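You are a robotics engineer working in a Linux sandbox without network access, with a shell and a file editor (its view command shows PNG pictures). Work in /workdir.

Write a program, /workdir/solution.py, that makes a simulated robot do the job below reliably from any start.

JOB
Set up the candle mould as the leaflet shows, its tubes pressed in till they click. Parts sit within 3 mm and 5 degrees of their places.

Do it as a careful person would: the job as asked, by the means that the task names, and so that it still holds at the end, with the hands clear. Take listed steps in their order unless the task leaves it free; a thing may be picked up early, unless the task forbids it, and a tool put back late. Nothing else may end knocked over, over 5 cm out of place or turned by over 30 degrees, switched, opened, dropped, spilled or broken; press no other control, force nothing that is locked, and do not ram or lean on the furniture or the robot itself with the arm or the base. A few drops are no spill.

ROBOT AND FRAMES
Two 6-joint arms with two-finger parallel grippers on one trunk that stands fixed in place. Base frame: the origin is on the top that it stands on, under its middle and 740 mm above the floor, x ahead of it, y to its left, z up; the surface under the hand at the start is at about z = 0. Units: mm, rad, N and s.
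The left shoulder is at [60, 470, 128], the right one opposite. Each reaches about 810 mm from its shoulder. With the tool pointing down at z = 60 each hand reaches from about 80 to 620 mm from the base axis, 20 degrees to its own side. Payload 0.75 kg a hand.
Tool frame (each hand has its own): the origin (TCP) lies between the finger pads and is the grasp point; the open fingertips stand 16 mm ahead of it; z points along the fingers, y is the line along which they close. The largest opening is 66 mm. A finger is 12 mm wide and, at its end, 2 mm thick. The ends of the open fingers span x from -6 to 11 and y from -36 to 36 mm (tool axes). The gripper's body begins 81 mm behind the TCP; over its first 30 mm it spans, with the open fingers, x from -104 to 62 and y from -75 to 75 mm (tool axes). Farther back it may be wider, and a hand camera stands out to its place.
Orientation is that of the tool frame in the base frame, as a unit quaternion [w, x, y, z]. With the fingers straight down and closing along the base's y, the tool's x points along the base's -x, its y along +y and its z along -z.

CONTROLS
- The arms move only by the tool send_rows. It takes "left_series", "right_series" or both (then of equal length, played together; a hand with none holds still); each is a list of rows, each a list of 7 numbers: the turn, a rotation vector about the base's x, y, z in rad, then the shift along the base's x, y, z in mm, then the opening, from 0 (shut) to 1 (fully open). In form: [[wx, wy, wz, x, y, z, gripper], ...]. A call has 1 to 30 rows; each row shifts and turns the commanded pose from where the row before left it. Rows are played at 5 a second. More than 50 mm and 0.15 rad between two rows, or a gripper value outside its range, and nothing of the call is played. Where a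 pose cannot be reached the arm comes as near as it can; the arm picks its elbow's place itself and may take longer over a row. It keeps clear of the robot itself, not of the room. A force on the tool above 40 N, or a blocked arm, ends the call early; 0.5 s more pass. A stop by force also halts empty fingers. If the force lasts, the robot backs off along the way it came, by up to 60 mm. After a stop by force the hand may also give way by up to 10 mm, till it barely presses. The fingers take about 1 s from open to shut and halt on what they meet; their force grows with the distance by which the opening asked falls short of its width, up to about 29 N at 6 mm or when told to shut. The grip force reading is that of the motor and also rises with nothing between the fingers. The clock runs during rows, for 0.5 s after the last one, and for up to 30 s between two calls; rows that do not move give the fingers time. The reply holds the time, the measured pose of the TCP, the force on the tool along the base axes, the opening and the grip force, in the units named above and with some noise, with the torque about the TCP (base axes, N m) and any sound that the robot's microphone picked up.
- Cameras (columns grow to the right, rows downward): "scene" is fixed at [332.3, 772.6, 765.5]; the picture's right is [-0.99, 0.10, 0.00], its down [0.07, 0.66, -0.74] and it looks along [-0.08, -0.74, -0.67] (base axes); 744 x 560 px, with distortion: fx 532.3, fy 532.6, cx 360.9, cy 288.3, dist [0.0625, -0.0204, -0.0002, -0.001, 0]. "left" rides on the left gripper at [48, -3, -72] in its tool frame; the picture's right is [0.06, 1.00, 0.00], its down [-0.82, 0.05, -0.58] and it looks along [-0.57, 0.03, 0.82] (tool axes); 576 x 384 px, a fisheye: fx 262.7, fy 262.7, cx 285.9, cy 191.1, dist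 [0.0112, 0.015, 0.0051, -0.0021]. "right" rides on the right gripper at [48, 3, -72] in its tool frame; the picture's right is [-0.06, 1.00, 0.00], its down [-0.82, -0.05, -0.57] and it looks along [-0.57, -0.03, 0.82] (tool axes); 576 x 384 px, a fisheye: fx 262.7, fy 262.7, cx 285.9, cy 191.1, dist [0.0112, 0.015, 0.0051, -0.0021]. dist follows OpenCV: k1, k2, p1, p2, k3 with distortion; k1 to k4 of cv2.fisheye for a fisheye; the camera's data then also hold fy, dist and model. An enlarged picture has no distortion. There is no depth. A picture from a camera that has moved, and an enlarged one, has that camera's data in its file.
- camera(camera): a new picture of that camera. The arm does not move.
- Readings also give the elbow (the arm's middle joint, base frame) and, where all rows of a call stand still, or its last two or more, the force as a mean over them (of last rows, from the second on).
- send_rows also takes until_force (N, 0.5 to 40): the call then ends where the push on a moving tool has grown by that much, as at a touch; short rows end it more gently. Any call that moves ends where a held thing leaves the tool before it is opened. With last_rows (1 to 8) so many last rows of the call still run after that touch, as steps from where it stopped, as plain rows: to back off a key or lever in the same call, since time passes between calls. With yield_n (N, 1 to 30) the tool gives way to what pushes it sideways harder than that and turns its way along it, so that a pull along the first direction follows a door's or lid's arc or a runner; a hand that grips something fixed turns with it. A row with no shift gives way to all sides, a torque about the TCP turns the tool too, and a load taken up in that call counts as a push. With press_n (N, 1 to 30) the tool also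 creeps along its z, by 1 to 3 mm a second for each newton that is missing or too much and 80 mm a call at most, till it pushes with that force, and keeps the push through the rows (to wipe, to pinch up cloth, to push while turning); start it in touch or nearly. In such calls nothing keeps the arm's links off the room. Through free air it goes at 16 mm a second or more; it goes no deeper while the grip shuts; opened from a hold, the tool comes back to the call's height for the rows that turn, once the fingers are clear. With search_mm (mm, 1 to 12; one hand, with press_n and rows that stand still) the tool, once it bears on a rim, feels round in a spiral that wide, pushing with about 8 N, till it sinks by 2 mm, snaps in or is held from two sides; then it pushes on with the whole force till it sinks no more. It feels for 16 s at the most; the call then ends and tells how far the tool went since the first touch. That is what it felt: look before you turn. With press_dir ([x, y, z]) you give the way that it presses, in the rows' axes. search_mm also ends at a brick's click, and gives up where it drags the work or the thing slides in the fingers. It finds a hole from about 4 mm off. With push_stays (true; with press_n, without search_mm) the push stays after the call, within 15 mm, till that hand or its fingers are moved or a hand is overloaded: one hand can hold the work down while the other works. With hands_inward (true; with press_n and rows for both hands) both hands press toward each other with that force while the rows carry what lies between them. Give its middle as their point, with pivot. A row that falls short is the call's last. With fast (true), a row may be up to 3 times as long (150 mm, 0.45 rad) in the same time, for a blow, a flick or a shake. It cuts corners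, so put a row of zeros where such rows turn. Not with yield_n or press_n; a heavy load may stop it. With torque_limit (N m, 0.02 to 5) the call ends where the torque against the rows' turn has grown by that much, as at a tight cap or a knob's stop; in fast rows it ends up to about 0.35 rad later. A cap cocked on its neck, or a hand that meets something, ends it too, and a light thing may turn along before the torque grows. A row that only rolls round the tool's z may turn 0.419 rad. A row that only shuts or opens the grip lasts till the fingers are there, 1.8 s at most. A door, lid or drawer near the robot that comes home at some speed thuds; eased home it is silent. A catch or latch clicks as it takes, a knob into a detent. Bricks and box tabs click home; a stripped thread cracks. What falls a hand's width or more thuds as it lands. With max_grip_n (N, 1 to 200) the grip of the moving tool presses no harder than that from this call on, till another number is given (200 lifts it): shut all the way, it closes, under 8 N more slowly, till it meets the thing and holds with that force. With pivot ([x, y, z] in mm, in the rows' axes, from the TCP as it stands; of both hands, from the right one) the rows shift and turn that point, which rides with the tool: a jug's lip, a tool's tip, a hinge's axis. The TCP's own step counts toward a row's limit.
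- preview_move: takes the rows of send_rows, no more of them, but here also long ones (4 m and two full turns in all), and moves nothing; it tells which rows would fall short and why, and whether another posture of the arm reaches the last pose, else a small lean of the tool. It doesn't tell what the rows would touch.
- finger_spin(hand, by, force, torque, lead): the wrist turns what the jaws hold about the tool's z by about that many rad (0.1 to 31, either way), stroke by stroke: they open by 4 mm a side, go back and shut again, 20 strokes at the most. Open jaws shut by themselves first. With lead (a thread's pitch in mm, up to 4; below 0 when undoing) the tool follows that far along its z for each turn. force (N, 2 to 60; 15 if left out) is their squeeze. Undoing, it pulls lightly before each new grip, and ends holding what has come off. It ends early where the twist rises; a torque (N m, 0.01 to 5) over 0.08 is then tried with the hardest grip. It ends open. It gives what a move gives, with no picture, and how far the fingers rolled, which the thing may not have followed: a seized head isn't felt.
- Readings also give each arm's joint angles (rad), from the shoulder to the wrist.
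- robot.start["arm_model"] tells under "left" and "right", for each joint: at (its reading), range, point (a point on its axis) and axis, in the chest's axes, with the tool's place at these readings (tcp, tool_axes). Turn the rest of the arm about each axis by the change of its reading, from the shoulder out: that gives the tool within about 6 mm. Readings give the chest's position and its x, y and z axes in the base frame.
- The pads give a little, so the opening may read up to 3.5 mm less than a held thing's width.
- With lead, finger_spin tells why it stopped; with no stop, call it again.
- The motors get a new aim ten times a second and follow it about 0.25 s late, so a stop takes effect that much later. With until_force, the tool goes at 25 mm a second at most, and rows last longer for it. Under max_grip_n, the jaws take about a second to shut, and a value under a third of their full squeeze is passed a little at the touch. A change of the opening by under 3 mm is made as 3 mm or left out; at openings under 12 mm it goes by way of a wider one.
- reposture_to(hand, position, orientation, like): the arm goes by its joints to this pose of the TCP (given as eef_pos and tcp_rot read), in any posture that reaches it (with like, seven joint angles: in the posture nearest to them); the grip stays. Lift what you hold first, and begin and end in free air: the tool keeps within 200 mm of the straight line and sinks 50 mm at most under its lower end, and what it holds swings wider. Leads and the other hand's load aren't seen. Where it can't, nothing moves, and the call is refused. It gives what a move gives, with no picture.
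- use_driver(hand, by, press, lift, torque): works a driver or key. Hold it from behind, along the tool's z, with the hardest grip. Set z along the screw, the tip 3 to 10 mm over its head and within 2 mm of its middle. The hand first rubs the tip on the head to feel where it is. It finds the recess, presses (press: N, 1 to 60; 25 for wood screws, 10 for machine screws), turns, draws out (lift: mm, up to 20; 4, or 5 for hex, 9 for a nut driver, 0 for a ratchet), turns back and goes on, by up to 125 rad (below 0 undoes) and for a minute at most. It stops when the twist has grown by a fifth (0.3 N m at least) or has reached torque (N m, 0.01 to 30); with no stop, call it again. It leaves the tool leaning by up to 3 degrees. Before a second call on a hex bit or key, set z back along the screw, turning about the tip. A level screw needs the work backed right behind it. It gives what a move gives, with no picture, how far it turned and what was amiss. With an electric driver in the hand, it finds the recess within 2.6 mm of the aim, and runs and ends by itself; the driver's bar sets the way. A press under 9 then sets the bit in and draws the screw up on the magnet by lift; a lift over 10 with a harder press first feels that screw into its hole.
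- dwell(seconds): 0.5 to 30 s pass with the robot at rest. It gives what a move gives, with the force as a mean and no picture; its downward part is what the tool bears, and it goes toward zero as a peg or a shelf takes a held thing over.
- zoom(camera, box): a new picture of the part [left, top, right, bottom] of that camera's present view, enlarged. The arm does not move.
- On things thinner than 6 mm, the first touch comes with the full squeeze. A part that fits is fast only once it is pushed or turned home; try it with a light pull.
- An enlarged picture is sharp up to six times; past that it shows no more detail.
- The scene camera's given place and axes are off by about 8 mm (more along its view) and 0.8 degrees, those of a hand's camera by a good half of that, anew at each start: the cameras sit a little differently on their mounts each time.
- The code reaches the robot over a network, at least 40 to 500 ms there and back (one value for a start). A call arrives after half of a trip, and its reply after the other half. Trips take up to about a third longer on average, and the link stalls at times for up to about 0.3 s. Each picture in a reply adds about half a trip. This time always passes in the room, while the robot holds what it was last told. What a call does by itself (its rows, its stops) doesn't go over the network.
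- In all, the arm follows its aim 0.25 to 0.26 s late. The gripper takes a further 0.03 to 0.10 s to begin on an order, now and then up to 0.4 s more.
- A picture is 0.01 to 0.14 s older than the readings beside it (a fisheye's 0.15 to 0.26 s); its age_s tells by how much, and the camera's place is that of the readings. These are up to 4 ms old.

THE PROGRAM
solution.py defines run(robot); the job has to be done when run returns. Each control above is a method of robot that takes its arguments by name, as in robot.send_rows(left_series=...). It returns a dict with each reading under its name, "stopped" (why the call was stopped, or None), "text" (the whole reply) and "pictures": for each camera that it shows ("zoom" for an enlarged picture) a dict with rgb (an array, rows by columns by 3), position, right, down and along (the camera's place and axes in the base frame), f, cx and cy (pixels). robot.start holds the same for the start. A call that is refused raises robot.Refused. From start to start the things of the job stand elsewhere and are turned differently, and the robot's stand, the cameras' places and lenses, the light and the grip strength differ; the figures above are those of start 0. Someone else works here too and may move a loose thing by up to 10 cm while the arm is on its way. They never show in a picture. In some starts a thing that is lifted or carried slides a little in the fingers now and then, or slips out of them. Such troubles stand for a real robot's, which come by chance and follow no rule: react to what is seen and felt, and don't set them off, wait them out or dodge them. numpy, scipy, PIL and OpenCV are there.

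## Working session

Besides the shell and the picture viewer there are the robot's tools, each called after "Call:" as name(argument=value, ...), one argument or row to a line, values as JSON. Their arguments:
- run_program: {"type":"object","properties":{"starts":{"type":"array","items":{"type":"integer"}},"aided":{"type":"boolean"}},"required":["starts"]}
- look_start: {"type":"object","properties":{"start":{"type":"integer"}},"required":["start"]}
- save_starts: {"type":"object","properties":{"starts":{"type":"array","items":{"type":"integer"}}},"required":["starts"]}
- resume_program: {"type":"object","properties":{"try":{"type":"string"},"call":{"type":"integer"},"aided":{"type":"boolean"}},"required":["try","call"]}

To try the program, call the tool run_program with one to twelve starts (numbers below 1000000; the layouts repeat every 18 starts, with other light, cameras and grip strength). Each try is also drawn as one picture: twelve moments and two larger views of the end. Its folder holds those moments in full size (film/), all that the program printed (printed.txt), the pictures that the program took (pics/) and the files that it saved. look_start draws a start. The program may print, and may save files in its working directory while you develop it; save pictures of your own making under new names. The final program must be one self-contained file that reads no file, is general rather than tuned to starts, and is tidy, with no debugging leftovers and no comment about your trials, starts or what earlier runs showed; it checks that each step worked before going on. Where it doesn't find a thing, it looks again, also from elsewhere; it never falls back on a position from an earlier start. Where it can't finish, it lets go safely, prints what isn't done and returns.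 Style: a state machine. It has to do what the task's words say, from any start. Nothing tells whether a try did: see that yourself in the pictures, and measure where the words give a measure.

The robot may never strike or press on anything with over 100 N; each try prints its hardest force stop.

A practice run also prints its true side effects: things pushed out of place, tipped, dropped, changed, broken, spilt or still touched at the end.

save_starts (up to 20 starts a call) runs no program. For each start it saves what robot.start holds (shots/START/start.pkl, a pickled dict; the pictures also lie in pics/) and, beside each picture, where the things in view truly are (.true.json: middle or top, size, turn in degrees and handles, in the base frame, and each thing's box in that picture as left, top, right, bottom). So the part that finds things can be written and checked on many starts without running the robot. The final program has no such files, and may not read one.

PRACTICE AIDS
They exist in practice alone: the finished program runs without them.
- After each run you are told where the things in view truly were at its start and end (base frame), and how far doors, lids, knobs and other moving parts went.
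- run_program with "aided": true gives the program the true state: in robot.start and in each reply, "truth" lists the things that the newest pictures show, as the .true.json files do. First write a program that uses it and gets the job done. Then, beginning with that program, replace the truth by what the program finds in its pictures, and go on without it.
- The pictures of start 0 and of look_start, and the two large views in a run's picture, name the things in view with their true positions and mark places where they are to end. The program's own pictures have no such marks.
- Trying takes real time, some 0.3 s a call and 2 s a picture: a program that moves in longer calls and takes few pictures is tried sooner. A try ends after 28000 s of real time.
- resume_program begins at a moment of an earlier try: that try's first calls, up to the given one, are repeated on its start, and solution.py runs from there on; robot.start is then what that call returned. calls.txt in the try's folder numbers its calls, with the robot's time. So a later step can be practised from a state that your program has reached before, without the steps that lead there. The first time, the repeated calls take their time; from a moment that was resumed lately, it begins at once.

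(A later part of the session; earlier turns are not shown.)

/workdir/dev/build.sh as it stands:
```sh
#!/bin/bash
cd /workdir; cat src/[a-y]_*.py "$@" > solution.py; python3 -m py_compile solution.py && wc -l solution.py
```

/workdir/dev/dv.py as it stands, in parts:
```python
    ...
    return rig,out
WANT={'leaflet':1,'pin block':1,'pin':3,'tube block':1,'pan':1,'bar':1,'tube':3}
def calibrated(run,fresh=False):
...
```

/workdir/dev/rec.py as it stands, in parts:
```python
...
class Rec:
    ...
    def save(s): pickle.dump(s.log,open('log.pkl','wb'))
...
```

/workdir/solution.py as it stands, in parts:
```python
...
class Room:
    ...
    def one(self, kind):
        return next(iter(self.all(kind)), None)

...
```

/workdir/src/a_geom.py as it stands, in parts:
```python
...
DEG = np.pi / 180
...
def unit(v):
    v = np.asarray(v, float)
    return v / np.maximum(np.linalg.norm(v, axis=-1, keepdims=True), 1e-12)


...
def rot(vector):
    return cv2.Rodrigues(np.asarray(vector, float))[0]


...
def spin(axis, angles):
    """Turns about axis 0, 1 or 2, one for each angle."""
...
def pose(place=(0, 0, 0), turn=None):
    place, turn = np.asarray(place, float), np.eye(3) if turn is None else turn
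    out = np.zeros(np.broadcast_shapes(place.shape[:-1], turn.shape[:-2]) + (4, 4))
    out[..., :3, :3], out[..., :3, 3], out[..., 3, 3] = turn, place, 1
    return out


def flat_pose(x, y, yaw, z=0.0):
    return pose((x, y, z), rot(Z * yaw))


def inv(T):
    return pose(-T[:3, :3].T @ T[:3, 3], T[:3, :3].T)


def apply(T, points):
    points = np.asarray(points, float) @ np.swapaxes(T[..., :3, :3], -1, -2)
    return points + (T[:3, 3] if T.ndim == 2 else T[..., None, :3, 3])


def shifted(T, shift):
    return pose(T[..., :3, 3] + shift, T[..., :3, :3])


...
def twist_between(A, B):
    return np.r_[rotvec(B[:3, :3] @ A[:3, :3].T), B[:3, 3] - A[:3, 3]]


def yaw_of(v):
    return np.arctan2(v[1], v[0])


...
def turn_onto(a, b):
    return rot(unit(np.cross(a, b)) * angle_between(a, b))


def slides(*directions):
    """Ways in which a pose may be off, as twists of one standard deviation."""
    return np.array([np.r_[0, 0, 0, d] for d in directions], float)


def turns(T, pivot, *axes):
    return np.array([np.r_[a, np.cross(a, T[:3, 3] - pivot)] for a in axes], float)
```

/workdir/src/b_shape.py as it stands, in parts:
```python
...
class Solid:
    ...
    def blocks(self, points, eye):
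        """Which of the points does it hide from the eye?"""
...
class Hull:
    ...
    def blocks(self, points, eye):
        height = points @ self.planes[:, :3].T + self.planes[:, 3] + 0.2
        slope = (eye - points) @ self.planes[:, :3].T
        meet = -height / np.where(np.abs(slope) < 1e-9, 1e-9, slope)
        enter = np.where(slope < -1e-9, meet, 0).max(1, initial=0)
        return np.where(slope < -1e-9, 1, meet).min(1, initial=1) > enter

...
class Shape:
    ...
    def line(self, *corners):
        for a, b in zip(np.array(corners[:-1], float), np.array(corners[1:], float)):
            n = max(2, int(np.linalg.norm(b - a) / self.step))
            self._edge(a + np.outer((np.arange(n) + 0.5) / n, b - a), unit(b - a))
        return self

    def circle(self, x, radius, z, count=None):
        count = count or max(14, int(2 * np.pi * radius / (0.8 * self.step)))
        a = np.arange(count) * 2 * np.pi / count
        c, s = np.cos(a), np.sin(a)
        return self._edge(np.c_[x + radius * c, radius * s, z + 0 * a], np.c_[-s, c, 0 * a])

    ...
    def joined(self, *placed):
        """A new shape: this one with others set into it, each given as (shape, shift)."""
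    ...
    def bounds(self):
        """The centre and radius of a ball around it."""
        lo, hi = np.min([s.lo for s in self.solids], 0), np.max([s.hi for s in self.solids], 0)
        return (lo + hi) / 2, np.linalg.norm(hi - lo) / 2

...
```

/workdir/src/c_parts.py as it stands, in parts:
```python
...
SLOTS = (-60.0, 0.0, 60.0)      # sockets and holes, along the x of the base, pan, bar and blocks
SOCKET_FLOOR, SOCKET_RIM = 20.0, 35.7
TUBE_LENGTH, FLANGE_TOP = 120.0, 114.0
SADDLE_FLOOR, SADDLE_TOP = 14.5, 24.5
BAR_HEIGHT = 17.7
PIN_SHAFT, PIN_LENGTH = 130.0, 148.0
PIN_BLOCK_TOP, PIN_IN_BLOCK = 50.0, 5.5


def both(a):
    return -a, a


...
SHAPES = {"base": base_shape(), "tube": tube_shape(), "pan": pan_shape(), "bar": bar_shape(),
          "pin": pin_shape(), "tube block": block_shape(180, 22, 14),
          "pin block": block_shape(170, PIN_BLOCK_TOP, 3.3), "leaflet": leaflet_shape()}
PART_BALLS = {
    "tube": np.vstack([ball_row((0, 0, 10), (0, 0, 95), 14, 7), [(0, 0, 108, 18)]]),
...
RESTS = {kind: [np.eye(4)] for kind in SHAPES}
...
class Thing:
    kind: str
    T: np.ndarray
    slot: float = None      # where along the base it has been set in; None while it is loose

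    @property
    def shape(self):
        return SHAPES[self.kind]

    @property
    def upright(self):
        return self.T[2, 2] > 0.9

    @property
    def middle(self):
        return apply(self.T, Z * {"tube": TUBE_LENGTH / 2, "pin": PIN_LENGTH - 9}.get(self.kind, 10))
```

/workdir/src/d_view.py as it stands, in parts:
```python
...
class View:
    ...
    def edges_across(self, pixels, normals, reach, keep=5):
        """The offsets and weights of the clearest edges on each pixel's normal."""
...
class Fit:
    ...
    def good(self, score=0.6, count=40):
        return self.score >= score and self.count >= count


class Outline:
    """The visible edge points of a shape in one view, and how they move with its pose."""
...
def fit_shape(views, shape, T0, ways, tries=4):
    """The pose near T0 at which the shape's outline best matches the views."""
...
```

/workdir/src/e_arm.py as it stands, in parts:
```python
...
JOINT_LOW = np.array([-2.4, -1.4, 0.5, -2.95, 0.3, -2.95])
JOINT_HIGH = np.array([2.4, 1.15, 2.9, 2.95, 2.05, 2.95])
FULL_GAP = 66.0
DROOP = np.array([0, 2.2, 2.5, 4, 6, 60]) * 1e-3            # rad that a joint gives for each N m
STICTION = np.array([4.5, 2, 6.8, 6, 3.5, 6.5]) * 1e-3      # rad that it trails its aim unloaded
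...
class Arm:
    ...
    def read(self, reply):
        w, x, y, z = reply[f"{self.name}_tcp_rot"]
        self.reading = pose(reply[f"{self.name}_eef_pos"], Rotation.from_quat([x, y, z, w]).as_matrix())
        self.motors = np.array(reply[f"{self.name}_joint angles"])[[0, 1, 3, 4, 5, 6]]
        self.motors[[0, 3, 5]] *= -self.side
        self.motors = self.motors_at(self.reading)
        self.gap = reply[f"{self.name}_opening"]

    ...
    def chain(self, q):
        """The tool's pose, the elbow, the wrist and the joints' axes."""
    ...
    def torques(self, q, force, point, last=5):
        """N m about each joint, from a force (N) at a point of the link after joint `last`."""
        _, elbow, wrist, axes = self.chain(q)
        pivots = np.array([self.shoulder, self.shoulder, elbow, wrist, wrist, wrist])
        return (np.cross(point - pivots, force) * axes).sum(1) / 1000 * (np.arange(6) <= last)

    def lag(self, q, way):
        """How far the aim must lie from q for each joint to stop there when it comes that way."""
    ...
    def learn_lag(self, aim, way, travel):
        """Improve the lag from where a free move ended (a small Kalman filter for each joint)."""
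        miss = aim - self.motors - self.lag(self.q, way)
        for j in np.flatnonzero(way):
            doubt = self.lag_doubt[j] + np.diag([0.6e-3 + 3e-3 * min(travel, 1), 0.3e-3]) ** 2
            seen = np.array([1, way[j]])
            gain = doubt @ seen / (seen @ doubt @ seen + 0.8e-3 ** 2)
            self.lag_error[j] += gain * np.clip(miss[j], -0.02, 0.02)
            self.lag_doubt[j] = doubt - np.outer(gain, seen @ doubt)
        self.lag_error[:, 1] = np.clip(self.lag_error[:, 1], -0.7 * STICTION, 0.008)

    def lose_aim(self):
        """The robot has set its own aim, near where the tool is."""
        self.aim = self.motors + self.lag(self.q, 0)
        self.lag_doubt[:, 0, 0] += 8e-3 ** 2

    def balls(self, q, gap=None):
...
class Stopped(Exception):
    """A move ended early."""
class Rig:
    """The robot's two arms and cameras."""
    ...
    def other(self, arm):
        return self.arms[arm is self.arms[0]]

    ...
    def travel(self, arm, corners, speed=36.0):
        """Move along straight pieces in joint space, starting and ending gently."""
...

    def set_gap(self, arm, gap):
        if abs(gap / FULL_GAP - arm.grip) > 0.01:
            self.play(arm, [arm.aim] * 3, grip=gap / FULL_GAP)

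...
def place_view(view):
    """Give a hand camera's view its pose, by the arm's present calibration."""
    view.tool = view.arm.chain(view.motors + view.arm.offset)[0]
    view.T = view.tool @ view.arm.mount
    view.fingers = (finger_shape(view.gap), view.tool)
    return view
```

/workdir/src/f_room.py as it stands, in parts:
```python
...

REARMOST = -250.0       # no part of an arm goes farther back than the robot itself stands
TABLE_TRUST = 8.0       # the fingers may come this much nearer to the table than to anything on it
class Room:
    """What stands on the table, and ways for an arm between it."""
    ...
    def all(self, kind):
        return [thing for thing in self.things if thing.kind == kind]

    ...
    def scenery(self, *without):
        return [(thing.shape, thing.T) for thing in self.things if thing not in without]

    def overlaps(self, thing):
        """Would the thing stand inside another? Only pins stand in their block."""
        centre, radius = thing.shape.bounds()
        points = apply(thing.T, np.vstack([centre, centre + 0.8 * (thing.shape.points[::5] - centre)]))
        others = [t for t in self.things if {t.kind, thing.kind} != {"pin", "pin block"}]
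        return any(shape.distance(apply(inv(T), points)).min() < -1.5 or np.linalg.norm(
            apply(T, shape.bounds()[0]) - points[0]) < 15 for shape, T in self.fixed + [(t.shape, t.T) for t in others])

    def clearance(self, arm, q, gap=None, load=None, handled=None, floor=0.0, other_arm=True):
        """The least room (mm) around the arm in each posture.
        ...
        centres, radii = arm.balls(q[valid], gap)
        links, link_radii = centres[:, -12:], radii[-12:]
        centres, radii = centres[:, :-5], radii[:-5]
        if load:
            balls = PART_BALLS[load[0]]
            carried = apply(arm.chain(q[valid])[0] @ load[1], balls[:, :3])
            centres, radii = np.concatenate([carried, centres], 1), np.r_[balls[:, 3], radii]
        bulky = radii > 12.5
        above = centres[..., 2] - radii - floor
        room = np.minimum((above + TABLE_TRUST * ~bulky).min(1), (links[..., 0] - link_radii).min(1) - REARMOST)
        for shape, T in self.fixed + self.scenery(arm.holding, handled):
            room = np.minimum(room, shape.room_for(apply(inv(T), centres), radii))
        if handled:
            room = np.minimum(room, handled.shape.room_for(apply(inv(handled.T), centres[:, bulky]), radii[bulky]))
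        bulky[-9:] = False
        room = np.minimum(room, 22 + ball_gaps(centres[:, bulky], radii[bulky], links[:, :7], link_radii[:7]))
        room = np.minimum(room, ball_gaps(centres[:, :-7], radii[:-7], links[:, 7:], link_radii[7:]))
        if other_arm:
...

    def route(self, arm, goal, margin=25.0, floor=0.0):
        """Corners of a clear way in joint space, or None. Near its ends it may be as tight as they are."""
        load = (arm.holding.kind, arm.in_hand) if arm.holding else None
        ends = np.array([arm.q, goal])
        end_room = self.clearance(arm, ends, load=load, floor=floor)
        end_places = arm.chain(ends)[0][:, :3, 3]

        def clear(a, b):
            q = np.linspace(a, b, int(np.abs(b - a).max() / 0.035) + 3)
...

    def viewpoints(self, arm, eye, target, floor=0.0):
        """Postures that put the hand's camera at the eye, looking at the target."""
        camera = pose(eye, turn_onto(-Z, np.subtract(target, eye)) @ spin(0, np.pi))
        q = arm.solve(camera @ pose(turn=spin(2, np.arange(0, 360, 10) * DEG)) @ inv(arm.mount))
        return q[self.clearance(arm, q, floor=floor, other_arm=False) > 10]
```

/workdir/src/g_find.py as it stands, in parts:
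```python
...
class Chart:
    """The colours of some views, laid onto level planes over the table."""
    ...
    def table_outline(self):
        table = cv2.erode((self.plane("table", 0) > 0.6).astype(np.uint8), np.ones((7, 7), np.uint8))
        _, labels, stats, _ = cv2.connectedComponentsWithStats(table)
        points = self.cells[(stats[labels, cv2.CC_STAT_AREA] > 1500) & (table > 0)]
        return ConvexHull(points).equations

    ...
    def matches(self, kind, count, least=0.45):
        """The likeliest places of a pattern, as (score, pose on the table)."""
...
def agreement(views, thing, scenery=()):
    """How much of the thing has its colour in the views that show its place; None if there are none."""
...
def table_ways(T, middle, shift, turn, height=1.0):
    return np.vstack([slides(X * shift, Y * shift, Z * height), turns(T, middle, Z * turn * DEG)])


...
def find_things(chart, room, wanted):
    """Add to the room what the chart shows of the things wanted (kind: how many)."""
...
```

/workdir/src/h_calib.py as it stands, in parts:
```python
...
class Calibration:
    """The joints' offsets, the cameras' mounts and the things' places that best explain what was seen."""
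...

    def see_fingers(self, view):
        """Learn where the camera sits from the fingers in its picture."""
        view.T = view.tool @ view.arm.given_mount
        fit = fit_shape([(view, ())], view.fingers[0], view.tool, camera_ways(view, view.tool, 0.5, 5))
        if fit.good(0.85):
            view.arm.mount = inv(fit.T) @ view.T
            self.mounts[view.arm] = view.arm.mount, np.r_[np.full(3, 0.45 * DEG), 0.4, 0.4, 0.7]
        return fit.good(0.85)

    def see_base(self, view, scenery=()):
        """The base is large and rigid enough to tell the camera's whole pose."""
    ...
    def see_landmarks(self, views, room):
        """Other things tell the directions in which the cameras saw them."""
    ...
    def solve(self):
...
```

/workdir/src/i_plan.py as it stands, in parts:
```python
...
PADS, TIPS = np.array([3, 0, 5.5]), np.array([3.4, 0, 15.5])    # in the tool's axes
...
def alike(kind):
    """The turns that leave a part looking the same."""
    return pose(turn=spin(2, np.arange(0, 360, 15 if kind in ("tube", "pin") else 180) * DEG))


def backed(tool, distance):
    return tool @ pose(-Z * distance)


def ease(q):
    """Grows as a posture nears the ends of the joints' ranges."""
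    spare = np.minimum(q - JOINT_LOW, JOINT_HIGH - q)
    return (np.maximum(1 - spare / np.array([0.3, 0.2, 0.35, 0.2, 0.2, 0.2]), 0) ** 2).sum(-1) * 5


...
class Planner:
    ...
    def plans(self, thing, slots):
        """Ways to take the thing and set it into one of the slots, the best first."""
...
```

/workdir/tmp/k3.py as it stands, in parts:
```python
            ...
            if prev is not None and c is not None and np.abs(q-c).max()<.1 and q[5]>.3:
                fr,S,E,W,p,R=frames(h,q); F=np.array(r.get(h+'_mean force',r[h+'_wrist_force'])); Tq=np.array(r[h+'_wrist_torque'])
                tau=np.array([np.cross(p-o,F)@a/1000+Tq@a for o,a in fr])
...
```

```bash
cd /workdir; python3 - <<'E'
s=open('/workdir/src/e_arm.py').read()
s=s.replace("DROOP = np.array([0, 2.2,","DROOP = np.array([2.5, 2.2,")
s=s.replace('''        miss = aim - self.motors - self.lag(self.q, way)
''','''        miss = aim - self.motors - self.lag(self.q, way)
        if self.unsure:
            self.aim, self.unsure = self.aim - miss * np.abs(way), self.unsure - 1
            return
''')
s=s.replace('''        self.aim = self.motors + self.lag(self.q, 0)
        self.lag_doubt[:, 0, 0] += 8e-3 ** 2
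''','''        self.aim, self.unsure = self.motors + self.lag(self.q, 0), 2
''')
s=s.replace('''    def set_gap(self''','''    def push(self, arm, goal, force, point, rows=6):
        """Aim so far beyond a pose that the soft joints press with about this force at the point."""
        q = arm.solve(goal, False)
        torque = arm.torques(q, force, point)
        aim = q - arm.offset + arm.lag(q, np.tanh(torque / 0.3)) + DROOP * torque
        self.play(arm, [*np.linspace(arm.aim, aim, rows + 1)[1:], aim, aim])

    def relax(self, arm):
        """Stop pressing: aim at where the arm is."""
        self.play(arm, np.linspace(arm.aim, arm.motors + arm.lag(arm.q, 0), 4)[1:])

    def set_gap(self''')
open('/workdir/src/e_arm.py','w').write(s)
E
cat > src/j_scout.py <<'E'


# ------------------------------------------------------------------ looking

TALLEST = 265.0
WANTED = {"leaflet": 1, "pin block": 1, "pin": 3, "tube block": 1, "pan": 1, "bar": 1, "tube": 3}
# For the left hand, mirrored for the right: the camera's place, its target (None: the base) and
# the bearing of its picture's top. The varied postures are what tells the joints' offsets apart.
SURVEY = (((270, 110, 400), None, -75), ((210, 300, 420), None, -60), ((130, 260, 400), (80, 220, 0), -140),
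          ((150, 250, 390), None, 120), ((330, 450, 400), (320, 440, 0), 50),
          ((440, 240, 400), (470, 200, 0), 15), ((400, 170, 400), None, 0))


def ways_to_lie(thing):
    """The poses that look alike from afar."""
    if thing.kind in ROUND and abs(thing.T[2, 2]) > 0.9:
        up = flat_pose(*thing.middle[:2], 0)
        return [thing.T] if thing.kind == "pin" else [up, up @ pose(Z * TUBE_LENGTH, spin(0, np.pi))]
    centre = apply(thing.T, thing.shape.bounds()[0])
    frame = flat_pose(*centre[:2], yaw_of(thing.T[:3, 2 if thing.kind in ROUND else 0]))
    return [frame @ rest for rest in RESTS[thing.kind]]


def surround(shape, T, margin):
    points = apply(T, shape.points[::3])
    return np.vstack([points + margin * way for way in (X, -X, Y, -Y)])


class Scout:
    """Finds the things and measures their poses with the hands' cameras."""

    def __init__(self, rig, room):
        self.rig, self.room, self.calibration = rig, room, Calibration(rig.arms)

    def park(self, arm):
        home = arm.solve(pose((330, arm.side * 450, 330), spin(1, np.pi - 0.5)))
        if np.abs(arm.q - home).max() > 0.15:
            self.room.go(arm, home)

    def take_turn(self, arm):
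        self.park(self.rig.other(arm))

    def tour(self, arm):
        """Pictures of this arm's side of the table, taken from above everything."""
        self.take_turn(arm)
        self.rig.set_gap(arm, FULL_GAP)
        mirror, calibration = np.array([1, arm.side, 1]), self.calibration
        for eye, target, bearing in SURVEY:
            centre = calibration.base.T[:3, 3] if calibration.base else (230, 0, 0)
            q = self.room.viewpoints(arm, eye * mirror, centre if target is None else target * mirror, TALLEST)
            if len(q):
                tops = -(arm.chain(q)[0] @ arm.mount)[:, :3, 1]
                self.room.go(arm, q[np.argmax(tops @ (rot(Z * bearing * DEG) @ X * mirror))], TALLEST)
                yield self.rig.view(arm)

    def calibrate(self, view):
        arm, calibration = view.arm, self.calibration
        if arm.mount is arm.given_mount or not calibration.knows_mount(arm):
            tips = np.array(list(itertools.product(both(18), both(48), (16, -22))))
            calibration.see_fingers(self.rig.view(arm, apply(arm.tool, tips)))
        if not calibration.sightings:
            found = Chart([place_view(view)], reach=400).matches("base", 1, 0.6)
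            calibration.base = Thing("base", found[0][1]) if found else None
        base = calibration.base
        if base and len(Outline(place_view(view), base.shape, base.T, [view.fingers]).points) > 350:
            calibration.see_base(self.rig.view(arm, surround(base.shape, base.T, 40)))

    def first_survey(self):
        views = []
        for arm in self.rig.arms:
            for view in self.tour(arm):
                views.append(view)
                self.calibrate(view)
        if min(map(self.calibration.count, self.rig.arms)) < 2:
            return False
        self.room.things = [self.calibration.base]
        chart = Chart([place_view(view) for view in views])
        self.room.table = chart.table_outline()
        find_things(chart, self.room, {**WANTED, "tube": 0})
        self.calibration.see_landmarks(views, self.room)
        self.find([place_view(view) for view in views])
        return True

    def missing(self):
        return {kind: count - len(self.room.all(kind)) for kind, count in WANTED.items()}

    def find(self, views, middle=(270, 0), reach=630):
        if max(self.missing().values()) > 0:
            find_things(Chart(views, middle, reach), self.room, self.missing())

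    def refresh(self, view):
        """Forget the loose things that are not where they were, and find them anew in the view."""
        for thing in list(self.room.things):
            if thing.slot is None and thing.kind in MARKS and thing is not view.arm.holding:
                share = agreement([view], thing, self.room.fixed + self.room.scenery(thing))
                if share is not None and share < 0.4:
                    self.room.things.remove(thing)
        self.find([view], view.eye, 420)

    def face(self, point, arms=None, distance=250.0, without=()):
        """Bring a camera to look down at a point; gives that arm."""
        options = []
        for arm in arms or self.rig.arms:
            inward = unit((arm.shoulder - point) * (1, 1, 0))
            for far, back, aside in itertools.product((1, 1.3), (0, 0.3, 0.6), (0, -0.3, 0.3)):
                eye = point + far * distance * unit(Z + back * inward + aside * np.cross(Z, inward))
                hidden = any(shape.blocks(apply(inv(T), [point]), apply(inv(T), eye))[0]
                             for shape, T in self.room.fixed + self.room.scenery(*without))
                for q in self.room.viewpoints(arm, eye, point, SAFE_HEIGHT)[::2]:
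                    cost = np.abs(q - arm.q).sum() + ease(q) + 5 * (far + back + abs(aside)) + 20 * hidden
                    options.append((cost + np.linalg.norm(point - arm.shoulder) / 60, arm, q))
        if not options:
            raise Stopped("no camera can look there")
        _, arm, q = min(options, key=lambda option: option[0])
        self.take_turn(arm)
        self.rig.set_gap(arm, FULL_GAP)
        self.room.go(arm, q)
        return arm

    def fit(self, view, thing, ways, T=None):
        others = [view.fingers, *self.room.scenery(thing, view.arm.holding)]
        if view.arm.holding not in (None, thing):
            others.append((view.arm.holding.shape, view.tool @ view.arm.in_hand))
        return fit_shape([(view, others)], thing.shape, thing.T if T is None else T, ways)

    def examine(self, thing):
        """Look closely at a loose thing to learn which way round it lies."""
        arm = self.face(thing.middle, without=[thing])
        view = self.rig.view(arm, surround(thing.shape, thing.T, 18))
        fits = [self.fit(view, thing, table_ways(T, thing.middle, 3.5, 4), T) for T in ways_to_lie(thing)]
        best = max(fits, key=lambda fit: fit.evidence)
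        thing.sure = best.good(0.6)
        if thing.sure:
            thing.T = best.T
        return thing.sure

    def measure(self, arm, thing, view=None):
        """The pose of a thing close to the hand as that hand's camera sees it, or None."""
        view = view or self.rig.view(arm, surround(thing.shape, thing.T, 10))
        for shift, turn in ((2.5, 1.5), (6, 5)):
            ways = np.vstack([table_ways(thing.T, thing.middle, shift, turn, 1.3),
                              turns(thing.T, thing.middle, X * 0.4 * DEG, Y * 0.4 * DEG)])
            fit = self.fit(view, thing, ways)
            if fit.good(0.6):
                return fit.T
        return None

    def measure_held(self, arm, view):
        """Update the pose of the held part in the hand."""
        T, (x, y, z) = view.tool @ arm.in_hand, view.tool[:3, :3].T
        for play in (1, 2.5):
            ways = np.vstack([slides(x * 2.5 * play, z * 2 * play, y * 0.5),
                              turns(T, apply(view.tool, PADS), y * 3 * play * DEG, z * 1.5 * DEG, x * DEG)])
            fit = fit_shape([(view, [view.fingers])], arm.holding.shape, T, ways)
            if fit.good(0.6):
                arm.in_hand = inv(view.tool) @ fit.T
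                return True
        return False
E
python3 - <<'E'
s=open('/workdir/src/c_parts.py').read()
s=s.replace("    slot: float = None      # where along the base it has been set in; None while it is loose\n","    slot: float = None      # where along the base it has been set in; None while it is loose\n    sure: bool = False      # has a close look told which way round it lies?\n")
s=s.replace("PIN_BLOCK_TOP, PIN_IN_BLOCK = 50.0, 5.5\n","PIN_BLOCK_TOP, PIN_IN_BLOCK = 50.0, 5.5\nROUND = (\"tube\", \"pin\")\n")
open('/workdir/src/c_parts.py','w').write(s)
s=open('/workdir/src/i_plan.py').read()
s=s.replace('15 if kind in ("tube", "pin") else 180','15 if kind in ROUND else 180')
open('/workdir/src/i_plan.py','w').write(s)
s=open('/workdir/src/h_calib.py').read()
s=s.replace('''    def see_fingers(self''','''    def knows_mount(self, arm):
        return self.mounts[arm][0] is not arm.given_mount

    def see_fingers(self''')
open('/workdir/src/h_calib.py','w').write(s)
s=open('/workdir/src/j_scout.py').read()
s=s.replace("if arm.mount is arm.given_mount or not calibration.knows_mount(arm):","if not calibration.knows_mount(arm):")
open('/workdir/src/j_scout.py','w').write(s)
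s=open('/workdir/src/f_room.py').read()
a=s.index('    def route('); b=s.index('    def viewpoints(')
s=s[:a]+'''    def route(self, arm, goal, margin, floor):
        """Corners of a clear way in joint space, or None. Near its ends it may be as tight as they are."""
        load = (arm.holding.kind, arm.in_hand) if arm.holding else None
        ends = np.array([arm.q, goal])
        end_places = arm.chain(ends)[0][:, :3, 3]
        end_room = self.clearance(arm, ends, load=load)
        end_height = self.clearance(arm, ends, load=load, floor=floor)

        def clear(a, b):
            q = np.linspace(a, b, int(np.abs(b - a).max() / 0.035) + 3)
            apart = arm.chain(q)[0][:, None, :3, 3] - end_places
            need = np.minimum(margin, (end_room - 2 + 0.2 * np.linalg.norm(apart, axis=-1)).min(1))
            height = np.minimum(0, (end_height - 3 + 0.6 * np.linalg.norm(apart[..., :2], axis=-1)).min(1))
            return (self.clearance(arm, q, load=load, floor=floor + height - need) >= need).all()

        def raised(q):
            tool = arm.chain(q)[0]
            inward = unit((arm.shoulder - tool[:3, 3]) * (1, 1, 0))
            lifts = [Z * up + inward * back for up in (40, 90, 150, 220) for back in (0, 40, 90)]
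            found = arm.solve(shifted(tool, np.array(lifts)))
            return [q] + [p for p in found[~np.isnan(found).any(1)] if clear(q, p)]

        if clear(*ends):
            return [goal]
        starts, goals = raised(ends[0]), raised(goal)
        ways = [[a, b] for a in starts for b in goals]
        for _ in range(80):
            a, b = (side[self.random.integers(len(side))] for side in (starts, goals))
            via = (a + b) / 2 + self.random.normal((0, -0.4, 0, 0, 0, 0), (0.3, 0.3, 0.3, 0.6, 0.4, 0.6))
            ways.append([a, np.clip(via, JOINT_LOW, JOINT_HIGH), b])
        weights = np.array([3, 3, 2, 1, 1, 0.5])
        ways.sort(key=lambda way: np.linalg.norm(np.diff([ends[0], *way, goal], axis=0) * weights, axis=1).sum())
        for way in ways:
            if all(clear(a, b) for a, b in zip(way, way[1:])):
                return [*way, goal]
        return None

    def go(self, arm, goal, floor=None):
        """Travel above the height of loose things where that can be done: they may have been moved."""
        floor = floor or (SAFE_HEIGHT if self.things else TALLEST)
        for margin, level in ((25, floor), (12, floor), (15, floor - 60), (8, floor - 110)):
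            corners = self.route(arm, goal, margin, level)
            if corners:
                return self.rig.travel(arm, corners)
        raise Stopped("there is no clear way")

'''+s[b:]
s=s.replace('''        above = centres[..., 2] - radii - floor
''','''        above = centres[..., 2] - radii - np.broadcast_to(floor, valid.shape)[valid][:, None]
''')
s=s.replace("REARMOST = -250.0","TALLEST, SAFE_HEIGHT = 265.0, 160.0     # of anything on the table, and of the loose parts\nREARMOST = -250.0")
open('/workdir/src/f_room.py','w').write(s)
s=open('/workdir/src/j_scout.py').read()
s=s.replace("TALLEST = 265.0\n","")
open('/workdir/src/j_scout.py','w').write(s)
E
python3 - <<'E'
exec(open('/workdir/dev/dv.py').read())
class Fake: start=pickle.load(open('shots/0/start.pkl','rb'))
rig=Rig(Fake); room=Room(rig); a=rig.arms[0]
q=room.viewpoints(a,(150,250,390),(310,0,0),265); print([(round(x[5],1),round(yaw_of(-(a.chain(x)[0]@a.mount)[:3,1])/DEG)) for x in q])
E
```

```text
[(np.float64(0.2), 84), (np.float64(0.3), 73), (np.float64(0.4), 64), (np.float64(0.5), 55), (np.float64(0.6), 47), (np.float64(0.7), 39), (np.float64(0.8), 31), (np.float64(0.9), 23), (np.float64(1.0), 14), (np.float64(-1.2), -125), (np.float64(-1.1), -133), (np.float64(-1.0), -141), (np.float64(-0.9), -149), (np.float64(-0.8), -157), (np.float64(-0.7), -166), (np.float64(-0.6), -174), (np.float64(-0.5), 176), (np.float64(-0.4), 166), (np.float64(-0.4), 156), (np.float64(-0.3), 144), (np.float64(-0.2), 132), (np.float64(-0.1), 119), (np.float64(0.0), 107), (np.float64(0.1), 95)]
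```

```bash
cd /workdir; cat > src/k_hands.py <<'E'


# ------------------------------------------------------------------ handling

class Failed(Exception):
    """A step did not work."""


def squared(T, goal, kind):
    """The goal, turned about its axis so that the part looks the same but has least far to turn."""
    if kind in ROUND:
        return pose(goal[:3, 3], turn_onto(T[:3, 2], goal[:3, 2]) @ T[:3, :3])
    return max(goal @ alike(kind), key=lambda G: G[:3, 0] @ T[:3, 0])


class Hands:
    """Takes parts and sets them in, correcting each move by what the hand's camera sees."""

    def __init__(self, rig, room, scout, planner):
        self.rig, self.room, self.scout, self.planner = rig, room, scout, planner

    def go_above(self, arm, tool, heights):
        for height, back in itertools.product(heights, (0, 30)):
            q = arm.solve(shifted(backed(tool, back), Z * height))
            load = arm.holding and (arm.holding.kind, arm.in_hand)
            if self.room.clearance(arm, q, load=load) > 8:
                return self.room.go(arm, q)
        self.room.go(arm, arm.solve(tool))

    def take(self, plan):
        arm, thing, rig = plan.arm, plan.thing, self.rig
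        self.scout.take_turn(arm)
        rig.set_gap(arm, FULL_GAP)
        self.go_above(arm, backed(thing.T @ plan.grasp, HOVER), (130, 90, 50))
        self.scout.refresh(rig.view(arm))
        if thing not in self.room.things:
            raise Failed(f"the {thing.kind} has been moved")
        rig.set_gap(arm, plan.gap)
        for distance in (HOVER, 20):
            tool = backed(thing.T @ plan.grasp, distance)
            rig.line(arm, tool, 20)
            rig.settle(arm, tool, within=1.0)
            seen = self.scout.measure(arm, thing)
            if seen is None:
                raise Failed(f"the {thing.kind} is not under the hand")
            thing.T = seen
        tool = thing.T @ plan.grasp
        rig.settle(arm, backed(tool, 18), TIPS, 0.7)
        rig.line(arm, tool, 7)
        rig.settle(arm, tool, TIPS, 0.8, 2)
        rig.set_gap(arm, 0)
        if abs(arm.gap - WIDTHS[thing.kind] + 1.5) > 4:
            raise Failed(f"the fingers missed the {thing.kind}")
        arm.holding, arm.in_hand = thing, inv(arm.tool) @ thing.T
        arm.in_hand[1, 3] -= (inv(arm.tool) @ np.r_[thing.middle, 1])[1]
        rig.line(arm, shifted(arm.tool, Z * (PIN_BLOCK_TOP + 10 if thing.kind == "pin" else 40)), 8)
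        view = rig.view(arm, surround(thing.shape, arm.tool @ arm.in_hand, 8))
        if not self.scout.measure_held(arm, view):
            raise Failed(f"the {thing.kind} is not in the hand as it should be")

    def support(self, kind, slot):
        """What the part is to rest on, and its seat in that thing's axes."""
        if kind == "tube":
            return self.room.one("base"), pose((slot, 0, SOCKET_FLOOR))
        if kind == "pan":
            return Thing("stand", self.room.one("base").T), pose(Z * SEATS["pan"])
        if kind == "bar":
            return self.room.one("pan"), pose(Z * SADDLE_FLOOR)
        bar = self.room.one("bar")
        return bar, pose((slot * np.sign(bar.T[:3, 0] @ self.room.one("base").T[:3, 0]), 0, BAR_HEIGHT - PIN_SHAFT))

    def line_up(self, plan):
        """Bring the held part just over its place; gives the part's pose when it is home."""
        arm, thing, rig = plan.arm, plan.thing, self.rig
        support, seat = self.support(thing.kind, plan.slot)
        goal, depth = plan.goal, ENTRIES[thing.kind]
        self.go_above(arm, shifted(goal @ inv(arm.in_hand), Z * depth), (40, 25))
        for height in (16, 6, 5, 5):
            tool = shifted(goal @ inv(arm.in_hand), Z * (depth + height))
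            rig.line(arm, tool, 8)
            rig.settle(arm, tool, arm.in_hand[:3, 3])
            view = rig.view(arm, np.vstack([surround(thing.shape, arm.tool @ arm.in_hand, 5),
                                            surround(support.shape, support.T, 0)]))
            if not self.scout.measure_held(arm, view):
                raise Failed(f"the {thing.kind} is not in the hand as it should be")
            seen = self.scout.measure(arm, support, view)
            if seen is None:
                raise Failed(f"the place for the {thing.kind} cannot be made out")
            held = arm.tool @ arm.in_hand
            goal = squared(held, seen @ seat, thing.kind)
            off = twist_between(held, goal)
            if height < 10 and np.linalg.norm(off[3:5]) < 1.0 and np.linalg.norm(off[:3]) < 1.2 * DEG:
                break
        return goal
E
python3 - <<'E'
s=open('/workdir/src/c_parts.py').read()
s=s.replace("PART_BALLS = {","SHAPES[\"stand\"] = SHAPES[\"base\"].joined(*[(SHAPES[\"tube\"], (x, 0, SOCKET_FLOOR)) for x in SLOTS])\nPART_BALLS = {")
open('/workdir/src/c_parts.py','w').write(s)
E
cat > dev/hooks.py <<'E'


# ---- development hooks (not part of the final program)
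import sys,os,pickle,time,traceback
sys.path.insert(0,'/workdir/dev')
from rec import Rec
np.set_printoptions(precision=2,suppress=True,linewidth=170)
LOG=open('out.txt','w'); REC=[None]
def ncall(): return len(REC[0].log)-1
def log(*a): print(f'[{ncall()}]',*a,file=LOG,flush=True)
def dd(t): return np.r_[t[:3]/DEG,t[3:]].round(1)
def _draw(view,shape,T,others):
    im=view.rgb[:,:,::-1].copy(); o=Outline(view,shape,T,others)
    if len(o.pixels):
        w,g=view.edges_across(o.pixels,o.normals,4); hit=((np.abs(w)<1.5)&(g>0.3)).any(1)
        for p,h in zip(o.pixels,hit): cv2.circle(im,(int(p[0]*8+.5),int(p[1]*8+.5)),7,(0,255,0) if h else (255,0,255),-1,cv2.LINE_AA,3)
    return im
_fit=fit_shape; NF=[0]
def fit_shape(views,shape,T0,ways,tries=4):
    f=_fit(views,shape,T0,ways,tries); who=sys._getframe(1).f_code.co_name
    if who not in('see_landmarks','sharpened','see_base','see_fingers'):
        if who=='fit': who=sys._getframe(2).f_code.co_name
        name=[k for k,s in SHAPES.items() if s is shape]; NF[0]+=1; os.makedirs('fits',exist_ok=True); v,others=views[0]
        log(f'   fit{NF[0]}',who,name[0] if name else '?',f'{f.score:.2f} n{f.count} m{f.merit:.2f}',dd(twist_between(T0,f.T)))
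        cv2.imwrite(f'fits/{NF[0]}.jpg',_draw(v,shape,f.T,others))
        pickle.dump(dict(call=ncall(),kind=name[0] if name else None,T0=T0,T=f.T,ways=ways,cam=v.T,tool=v.tool,gap=v.gap,who=who,lens={k:x for k,x in v.lens.items() if k!='rgb'},
            others=[([k for k,s in SHAPES.items() if s is sh] or ['fingers'])[0:1]+[T] for sh,T in others]),open(f'fits/{NF[0]}.pkl','wb'))
    return f
_settle=Rig.settle
def settle(self,arm,goal,point=(0,0,0),*a,**k):
    n=ncall(); e0=np.linalg.norm(apply(arm.tool,point)-apply(goal,point)); _settle(self,arm,goal,point,*a,**k)
    log(f'   settle {e0:.1f} ->',(apply(arm.tool,point)-apply(goal,point)).round(1),(twist_between(goal,arm.tool)[:3]/DEG).round(1),ncall()-n)
Rig.settle=settle
def last(): return [r for n,k,r in REC[0].log if 'clock' in r][-1]
def save_state(job,name):
    r=job.rig.robot; job.rig.robot=None; c=job.scout.calibration; keep=c.sightings,c.bearings; c.sightings,c.bearings=[],[]
    job.ncall=ncall()+getattr(job,'call0',0); open(f'state_{name}.pkl','wb').write(_dumps(job)); job.rig.robot=r; c.sightings,c.bearings=keep; log('STATE',name,job.ncall)
import io
class _P(pickle.Pickler):
    def persistent_id(s,o): return o.__name__ if isinstance(o,type) and globals().get(o.__name__) is o and o.__module__==__name__ else None
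class _U(pickle.Unpickler):
    def persistent_load(s,n): return globals()[n]
def _dumps(o):
    import copyreg
    class P(_P):
        def reducer_override(s,x):
            if type(x).__module__==__name__ and not isinstance(x,type) and hasattr(x,'__dict__'): return (copyreg._reconstructor,(type(x),object,None),x.__dict__)
            return NotImplemented
    b=io.BytesIO(); P(b).dump(o); return b.getvalue()
def load_state(path,robot):
    job=_U(open(path,'rb')).load(); job.rig.robot=robot; job.call0=job.ncall
    job.room.fixed=Room(job.rig).fixed
    return job
def resumed(robot):
    return load_state(open('/workdir/tmp/resume').read().strip(),robot) if robot.start['clock']>1 else None
E
cat > dev/x2.py <<'E'
class Job:
    def __init__(s,robot):
        s.rig=Rig(robot); s.room=Room(s.rig); s.scout=Scout(s.rig,s.room); s.planner=Planner(s.room); s.hands=Hands(s.rig,s.room,s.scout,s.planner)
def run(robot):
    R=REC[0]=Rec(robot)
    try:
        J=resumed(R)
        if not J:
            J=Job(R); J.scout.first_survey(); log([(t.kind,t.middle.round()) for t in J.room.things])
            for t in J.room.all('tube'): log('examine',J.scout.examine(t))
            save_state(J,'surveyed')
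        rig=J.rig
        plan=min([p for t in J.room.all('tube') for p in J.planner.plans(t,SLOTS)[:1]],key=lambda p:p.cost); arm=plan.arm
        J.hands.take(plan); log('gap',arm.gap,last()[arm.name+'_grip_force'],arm.in_hand[:3,2:].T)
        goal=J.hands.line_up(plan); J.plan=plan; J.goal=goal; save_state(J,'lined')
        def rep(tag):
            r=last(); T=arm.tool@arm.in_hand; log(tag,dd(twist_between(goal,T)),r[arm.name+'_wrist_force'],r.get(arm.name+'_mean force'),arm.gap,[l for l in r['text'].split('\n') if not l.startswith(('left_','right_','chest','clock'))])
        tool=goal@inv(arm.in_hand)
        for h in (19,14,9,4,0):
            rig.line(arm,shifted(tool,Z*h),2.5); rep(f'h{h}')
        for F in (5,10,15,20,25,30):
            rig.push(arm,arm.tool,-Z*F,goal[:3,3]); rep(f'F{F}')
            if 'click' in rig.heard: break
        rig.relax(arm); rep('relax')
        J.scout.measure_held(arm,rig.view(arm,surround(plan.thing.shape,goal,30))); rep('seen')
        rig.set_gap(arm,40); arm.holding=None; rig.line(arm,backed(arm.tool,45)); rig.view(arm,surround(plan.thing.shape,goal,30))
    except Exception: log(traceback.format_exc())
    finally: R.save()
E
dev/build.sh dev/hooks.py dev/x2.py
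```

```text
1754 solution.py
```

Call:
run_program(
  starts=[38],
)

```text
start 38: the program ran to its end; ended at 172 s after 63 calls; force stops 0; side effects: none; picture: runs/011_start38/film.png
truly, at the start (base frame, mm): pouring pan middle [193.0, -308.0, 13.0], turned 135.0 degrees; wick bar middle [438.0, -159.0, 9.0], turned -161.0 degrees; wick pin middle [536.0, 260.0, 79.0], turned -99.0 degrees; wick pin middle [526.0, 201.0, 79.0], turned -99.0 degrees; wick pin middle [517.0, 142.0, 79.0], turned -99.0 degrees; mould tube middle [418.0, 178.0, 14.0], turned -110.0 degrees; mould tube middle [281.0, 491.0, 14.0], turned 47.0 degrees; mould tube middle [381.0, 284.0, 14.0], turned 167.0 degrees; tube block middle [280.0, 320.0, 11.0], turned -90.0 degrees; pin block middle [525.0, 202.0, 25.0], turned -99.0 degrees
truly, at the end (base frame, mm): pouring pan middle [193.0, -308.0, 13.0], turned 135.0 degrees; wick bar middle [438.0, -159.0, 9.0], turned -161.0 degrees; wick pin middle [536.0, 260.0, 79.0], turned -99.0 degrees; wick pin middle [526.0, 201.0, 79.0], turned -99.0 degrees; wick pin middle [517.0, 142.0, 79.0], turned -99.0 degrees; mould tube middle [418.0, 178.0, 14.0], turned -110.0 degrees; mould tube middle [275.0, 480.0, 15.0], turned 47.0 degrees; mould tube middle [381.0, 284.0, 14.0], turned 167.0 degrees; tube block middle [280.0, 320.0, 11.0], turned -90.0 degrees; pin block middle [525.0, 202.0, 25.0], turned -99.0 degrees
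```

```bash
cd /workdir; cat runs/*_start38/out.txt
```

```text
[44] [('base', array([308.,  53.,  10.])), ('leaflet', array([700.,  28.,  15.])), ('pin block', array([521., 207.,  11.])), ('pin', array([515., 147., 144.])), ('pin', array([533., 266., 144.])), ('pin', array([524., 206., 144.])), ('tube block', array([275., 323.,  10.])), ('pan', array([ 195., -308.,    9.])), ('bar', array([ 438., -155.,   10.])), ('tube', array([378., 290.,  15.])), ('tube', array([414., 182.,  15.])), ('tube', array([277., 493.,  15.]))]
[47]    fit1 examine tube 0.85 n198 m0.54 [-0.   0.  -0.1 -3.5 -2.6 -1. ]
[47]    fit2 examine tube 0.63 n200 m0.39 [ 0.  -0.  -0.  -3.3 -2.4 -1. ]
[47] examine True
[49]    fit3 examine tube 0.92 n198 m0.56 [-0.  -0.  -1.4 -0.3 -1.5 -0.4]
[49]    fit4 examine tube 0.55 n198 m0.32 [ 0.   0.  -1.4  0.4  1.4  0.3]
[49] examine True
[51]    fit5 examine tube 0.47 n200 m0.29 [ 0.  -0.  -0.7 -3.7 -0.5 -0.7]
[51]    fit6 examine tube 0.72 n199 m0.46 [ 0.   0.  -0.8 -2.9  0.8 -0.5]
[51] examine True
[51] STATE surveyed 51
[56]    settle 2.2 -> [ 0.2 -0.5 -0.4] [-0.1  0.1  0.2] 1
[57]    fit7 measure tube 0.76 n224 m0.51 [ 0.2  0.2  0.1  1.6 -1.1  0.7]
[58]    settle 0.9 -> [-0.3 -0.1  0.8] [-0.1 -0.2  0.1] 0
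[59]    fit8 measure tube 0.75 n219 m0.51 [ 0.1  0.1  0.  -0.1  0.1 -0.2]
[60]    settle 3.1 -> [0.2 0.2 0.2] [ 0.2 -0.1 -0.1] 1
[61]    settle 0.3 -> [-0.3 -0.1 -0.1] [ 0.  -0.1  0. ] 0
[63] Traceback (most recent call last):
  File "solution.py", line 1740, in run
    J.hands.take(plan); log('gap',arm.gap,last()[arm.name+'_grip_force'],arm.in_hand[:3,2:].T)
    ~~~~~~~~~~~~^^^^^^
  File "solution.py", line 1633, in take
    rig.line(arm, shifted(arm.tool, Z * (PIN_BLOCK_TOP + 10 if thing.kind == "pin" else 40)), 8)
    ~~~~~~~~^^^^^^^^^^^^^^^^^^^^^^^^^^^^^^^^^^^^^^^^^^^^^^^^^^^^^^^^^^^^^^^^^^^^^^^^^^^^^^^^^^^^
  File "solution.py", line 826, in line
    self.follow(arm, path, **options)
    ~~~~~~~~~~~^^^^^^^^^^^^^^^^^^^^^^
  File "solution.py", line 801, in follow
    self.play(arm, aims + aims[-1:] * 2 + ease, **options)
    ~~~~~~~~~^^^^^^^^^^^^^^^^^^^^^^^^^^^^^^^^^^^^^^^^^^^^^
  File "solution.py", line 790, in play
    raise Stopped(reply["stopped"])
<run_path>.Stopped: stopped in row 9 (left hand): the held thing left the tool; the commanded pose is now the measured one
```

```bash
cd /workdir; ls; wc -l src/*.py dev/*.py; cat dev/build.sh; ls runs | tail -5; cat runs/011_start38/out.txt | tail -60
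```

```text
__pycache__
dev
pics
runs
shots
solution.py
src
start0
tmp
   96 src/a_geom.py
  165 src/b_shape.py
  147 src/c_parts.py
  220 src/d_view.py
  244 src/e_arm.py
  118 src/f_room.py
  215 src/g_find.py
   94 src/h_calib.py
  121 src/i_plan.py
  157 src/j_scout.py
   94 src/k_hands.py
   26 dev/cam0.py
  103 dev/dv.py
   29 dev/e1.py
   55 dev/hooks.py
   47 dev/kin0.py
   39 dev/rec.py
   36 dev/x1.py
   28 dev/x2.py
 2034 total
#!/bin/bash
cd /workdir; cat src/[a-y]_*.py "$@" > solution.py; python3 -m py_compile solution.py && wc -l solution.py
010_start24
010_start26
010_start27
010_start28
011_start38
[44] [('base', array([308.,  53.,  10.])), ('leaflet', array([700.,  28.,  15.])), ('pin block', array([521., 207.,  11.])), ('pin', array([515., 147., 144.])), ('pin', array([533., 266., 144.])), ('pin', array([524., 206., 144.])), ('tube block', array([275., 323.,  10.])), ('pan', array([ 195., -308.,    9.])), ('bar', array([ 438., -155.,   10.])), ('tube', array([378., 290.,  15.])), ('tube', array([414., 182.,  15.])), ('tube', array([277., 493.,  15.]))]
[47]    fit1 examine tube 0.85 n198 m0.54 [-0.   0.  -0.1 -3.5 -2.6 -1. ]
[47]    fit2 examine tube 0.63 n200 m0.39 [ 0.  -0.  -0.  -3.3 -2.4 -1. ]
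[47] examine True
[49]    fit3 examine tube 0.92 n198 m0.56 [-0.  -0.  -1.4 -0.3 -1.5 -0.4]
[49]    fit4 examine tube 0.55 n198 m0.32 [ 0.   0.  -1.4  0.4  1.4  0.3]
[49] examine True
[51]    fit5 examine tube 0.47 n200 m0.29 [ 0.  -0.  -0.7 -3.7 -0.5 -0.7]
[51]    fit6 examine tube 0.72 n199 m0.46 [ 0.   0.  -0.8 -2.9  0.8 -0.5]
[51] examine True
[51] STATE surveyed 51
[56]    settle 2.2 -> [ 0.2 -0.5 -0.4] [-0.1  0.1  0.2] 1
[57]    fit7 measure tube 0.76 n224 m0.51 [ 0.2  0.2  0.1  1.6 -1.1  0.7]
[58]    settle 0.9 -> [-0.3 -0.1  0.8] [-0.1 -0.2  0.1] 0
[59]    fit8 measure tube 0.75 n219 m0.51 [ 0.1  0.1  0.  -0.1  0.1 -0.2]
[60]    settle 3.1 -> [0.2 0.2 0.2] [ 0.2 -0.1 -0.1] 1
[61]    settle 0.3 -> [-0.3 -0.1 -0.1] [ 0.  -0.1  0. ] 0
[63] Traceback (most recent call last):
  File "solution.py", line 1740, in run
    J.hands.take(plan); log('gap',arm.gap,last()[arm.name+'_grip_force'],arm.in_hand[:3,2:].T)
    ~~~~~~~~~~~~^^^^^^
  File "solution.py", line 1633, in take
    rig.line(arm, shifted(arm.tool, Z * (PIN_BLOCK_TOP + 10 if thing.kind == "pin" else 40)), 8)
    ~~~~~~~~^^^^^^^^^^^^^^^^^^^^^^^^^^^^^^^^^^^^^^^^^^^^^^^^^^^^^^^^^^^^^^^^^^^^^^^^^^^^^^^^^^^^
  File "solution.py", line 826, in line
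    self.follow(arm, path, **options)
    ~~~~~~~~~~~^^^^^^^^^^^^^^^^^^^^^^
  File "solution.py", line 801, in follow
    self.play(arm, aims + aims[-1:] * 2 + ease, **options)
    ~~~~~~~~~^^^^^^^^^^^^^^^^^^^^^^^^^^^^^^^^^^^^^^^^^^^^^
  File "solution.py", line 790, in play
    raise Stopped(reply["stopped"])
<run_path>.Stopped: stopped in row 9 (left hand): the held thing left the tool; the commanded pose is now the measured one
```

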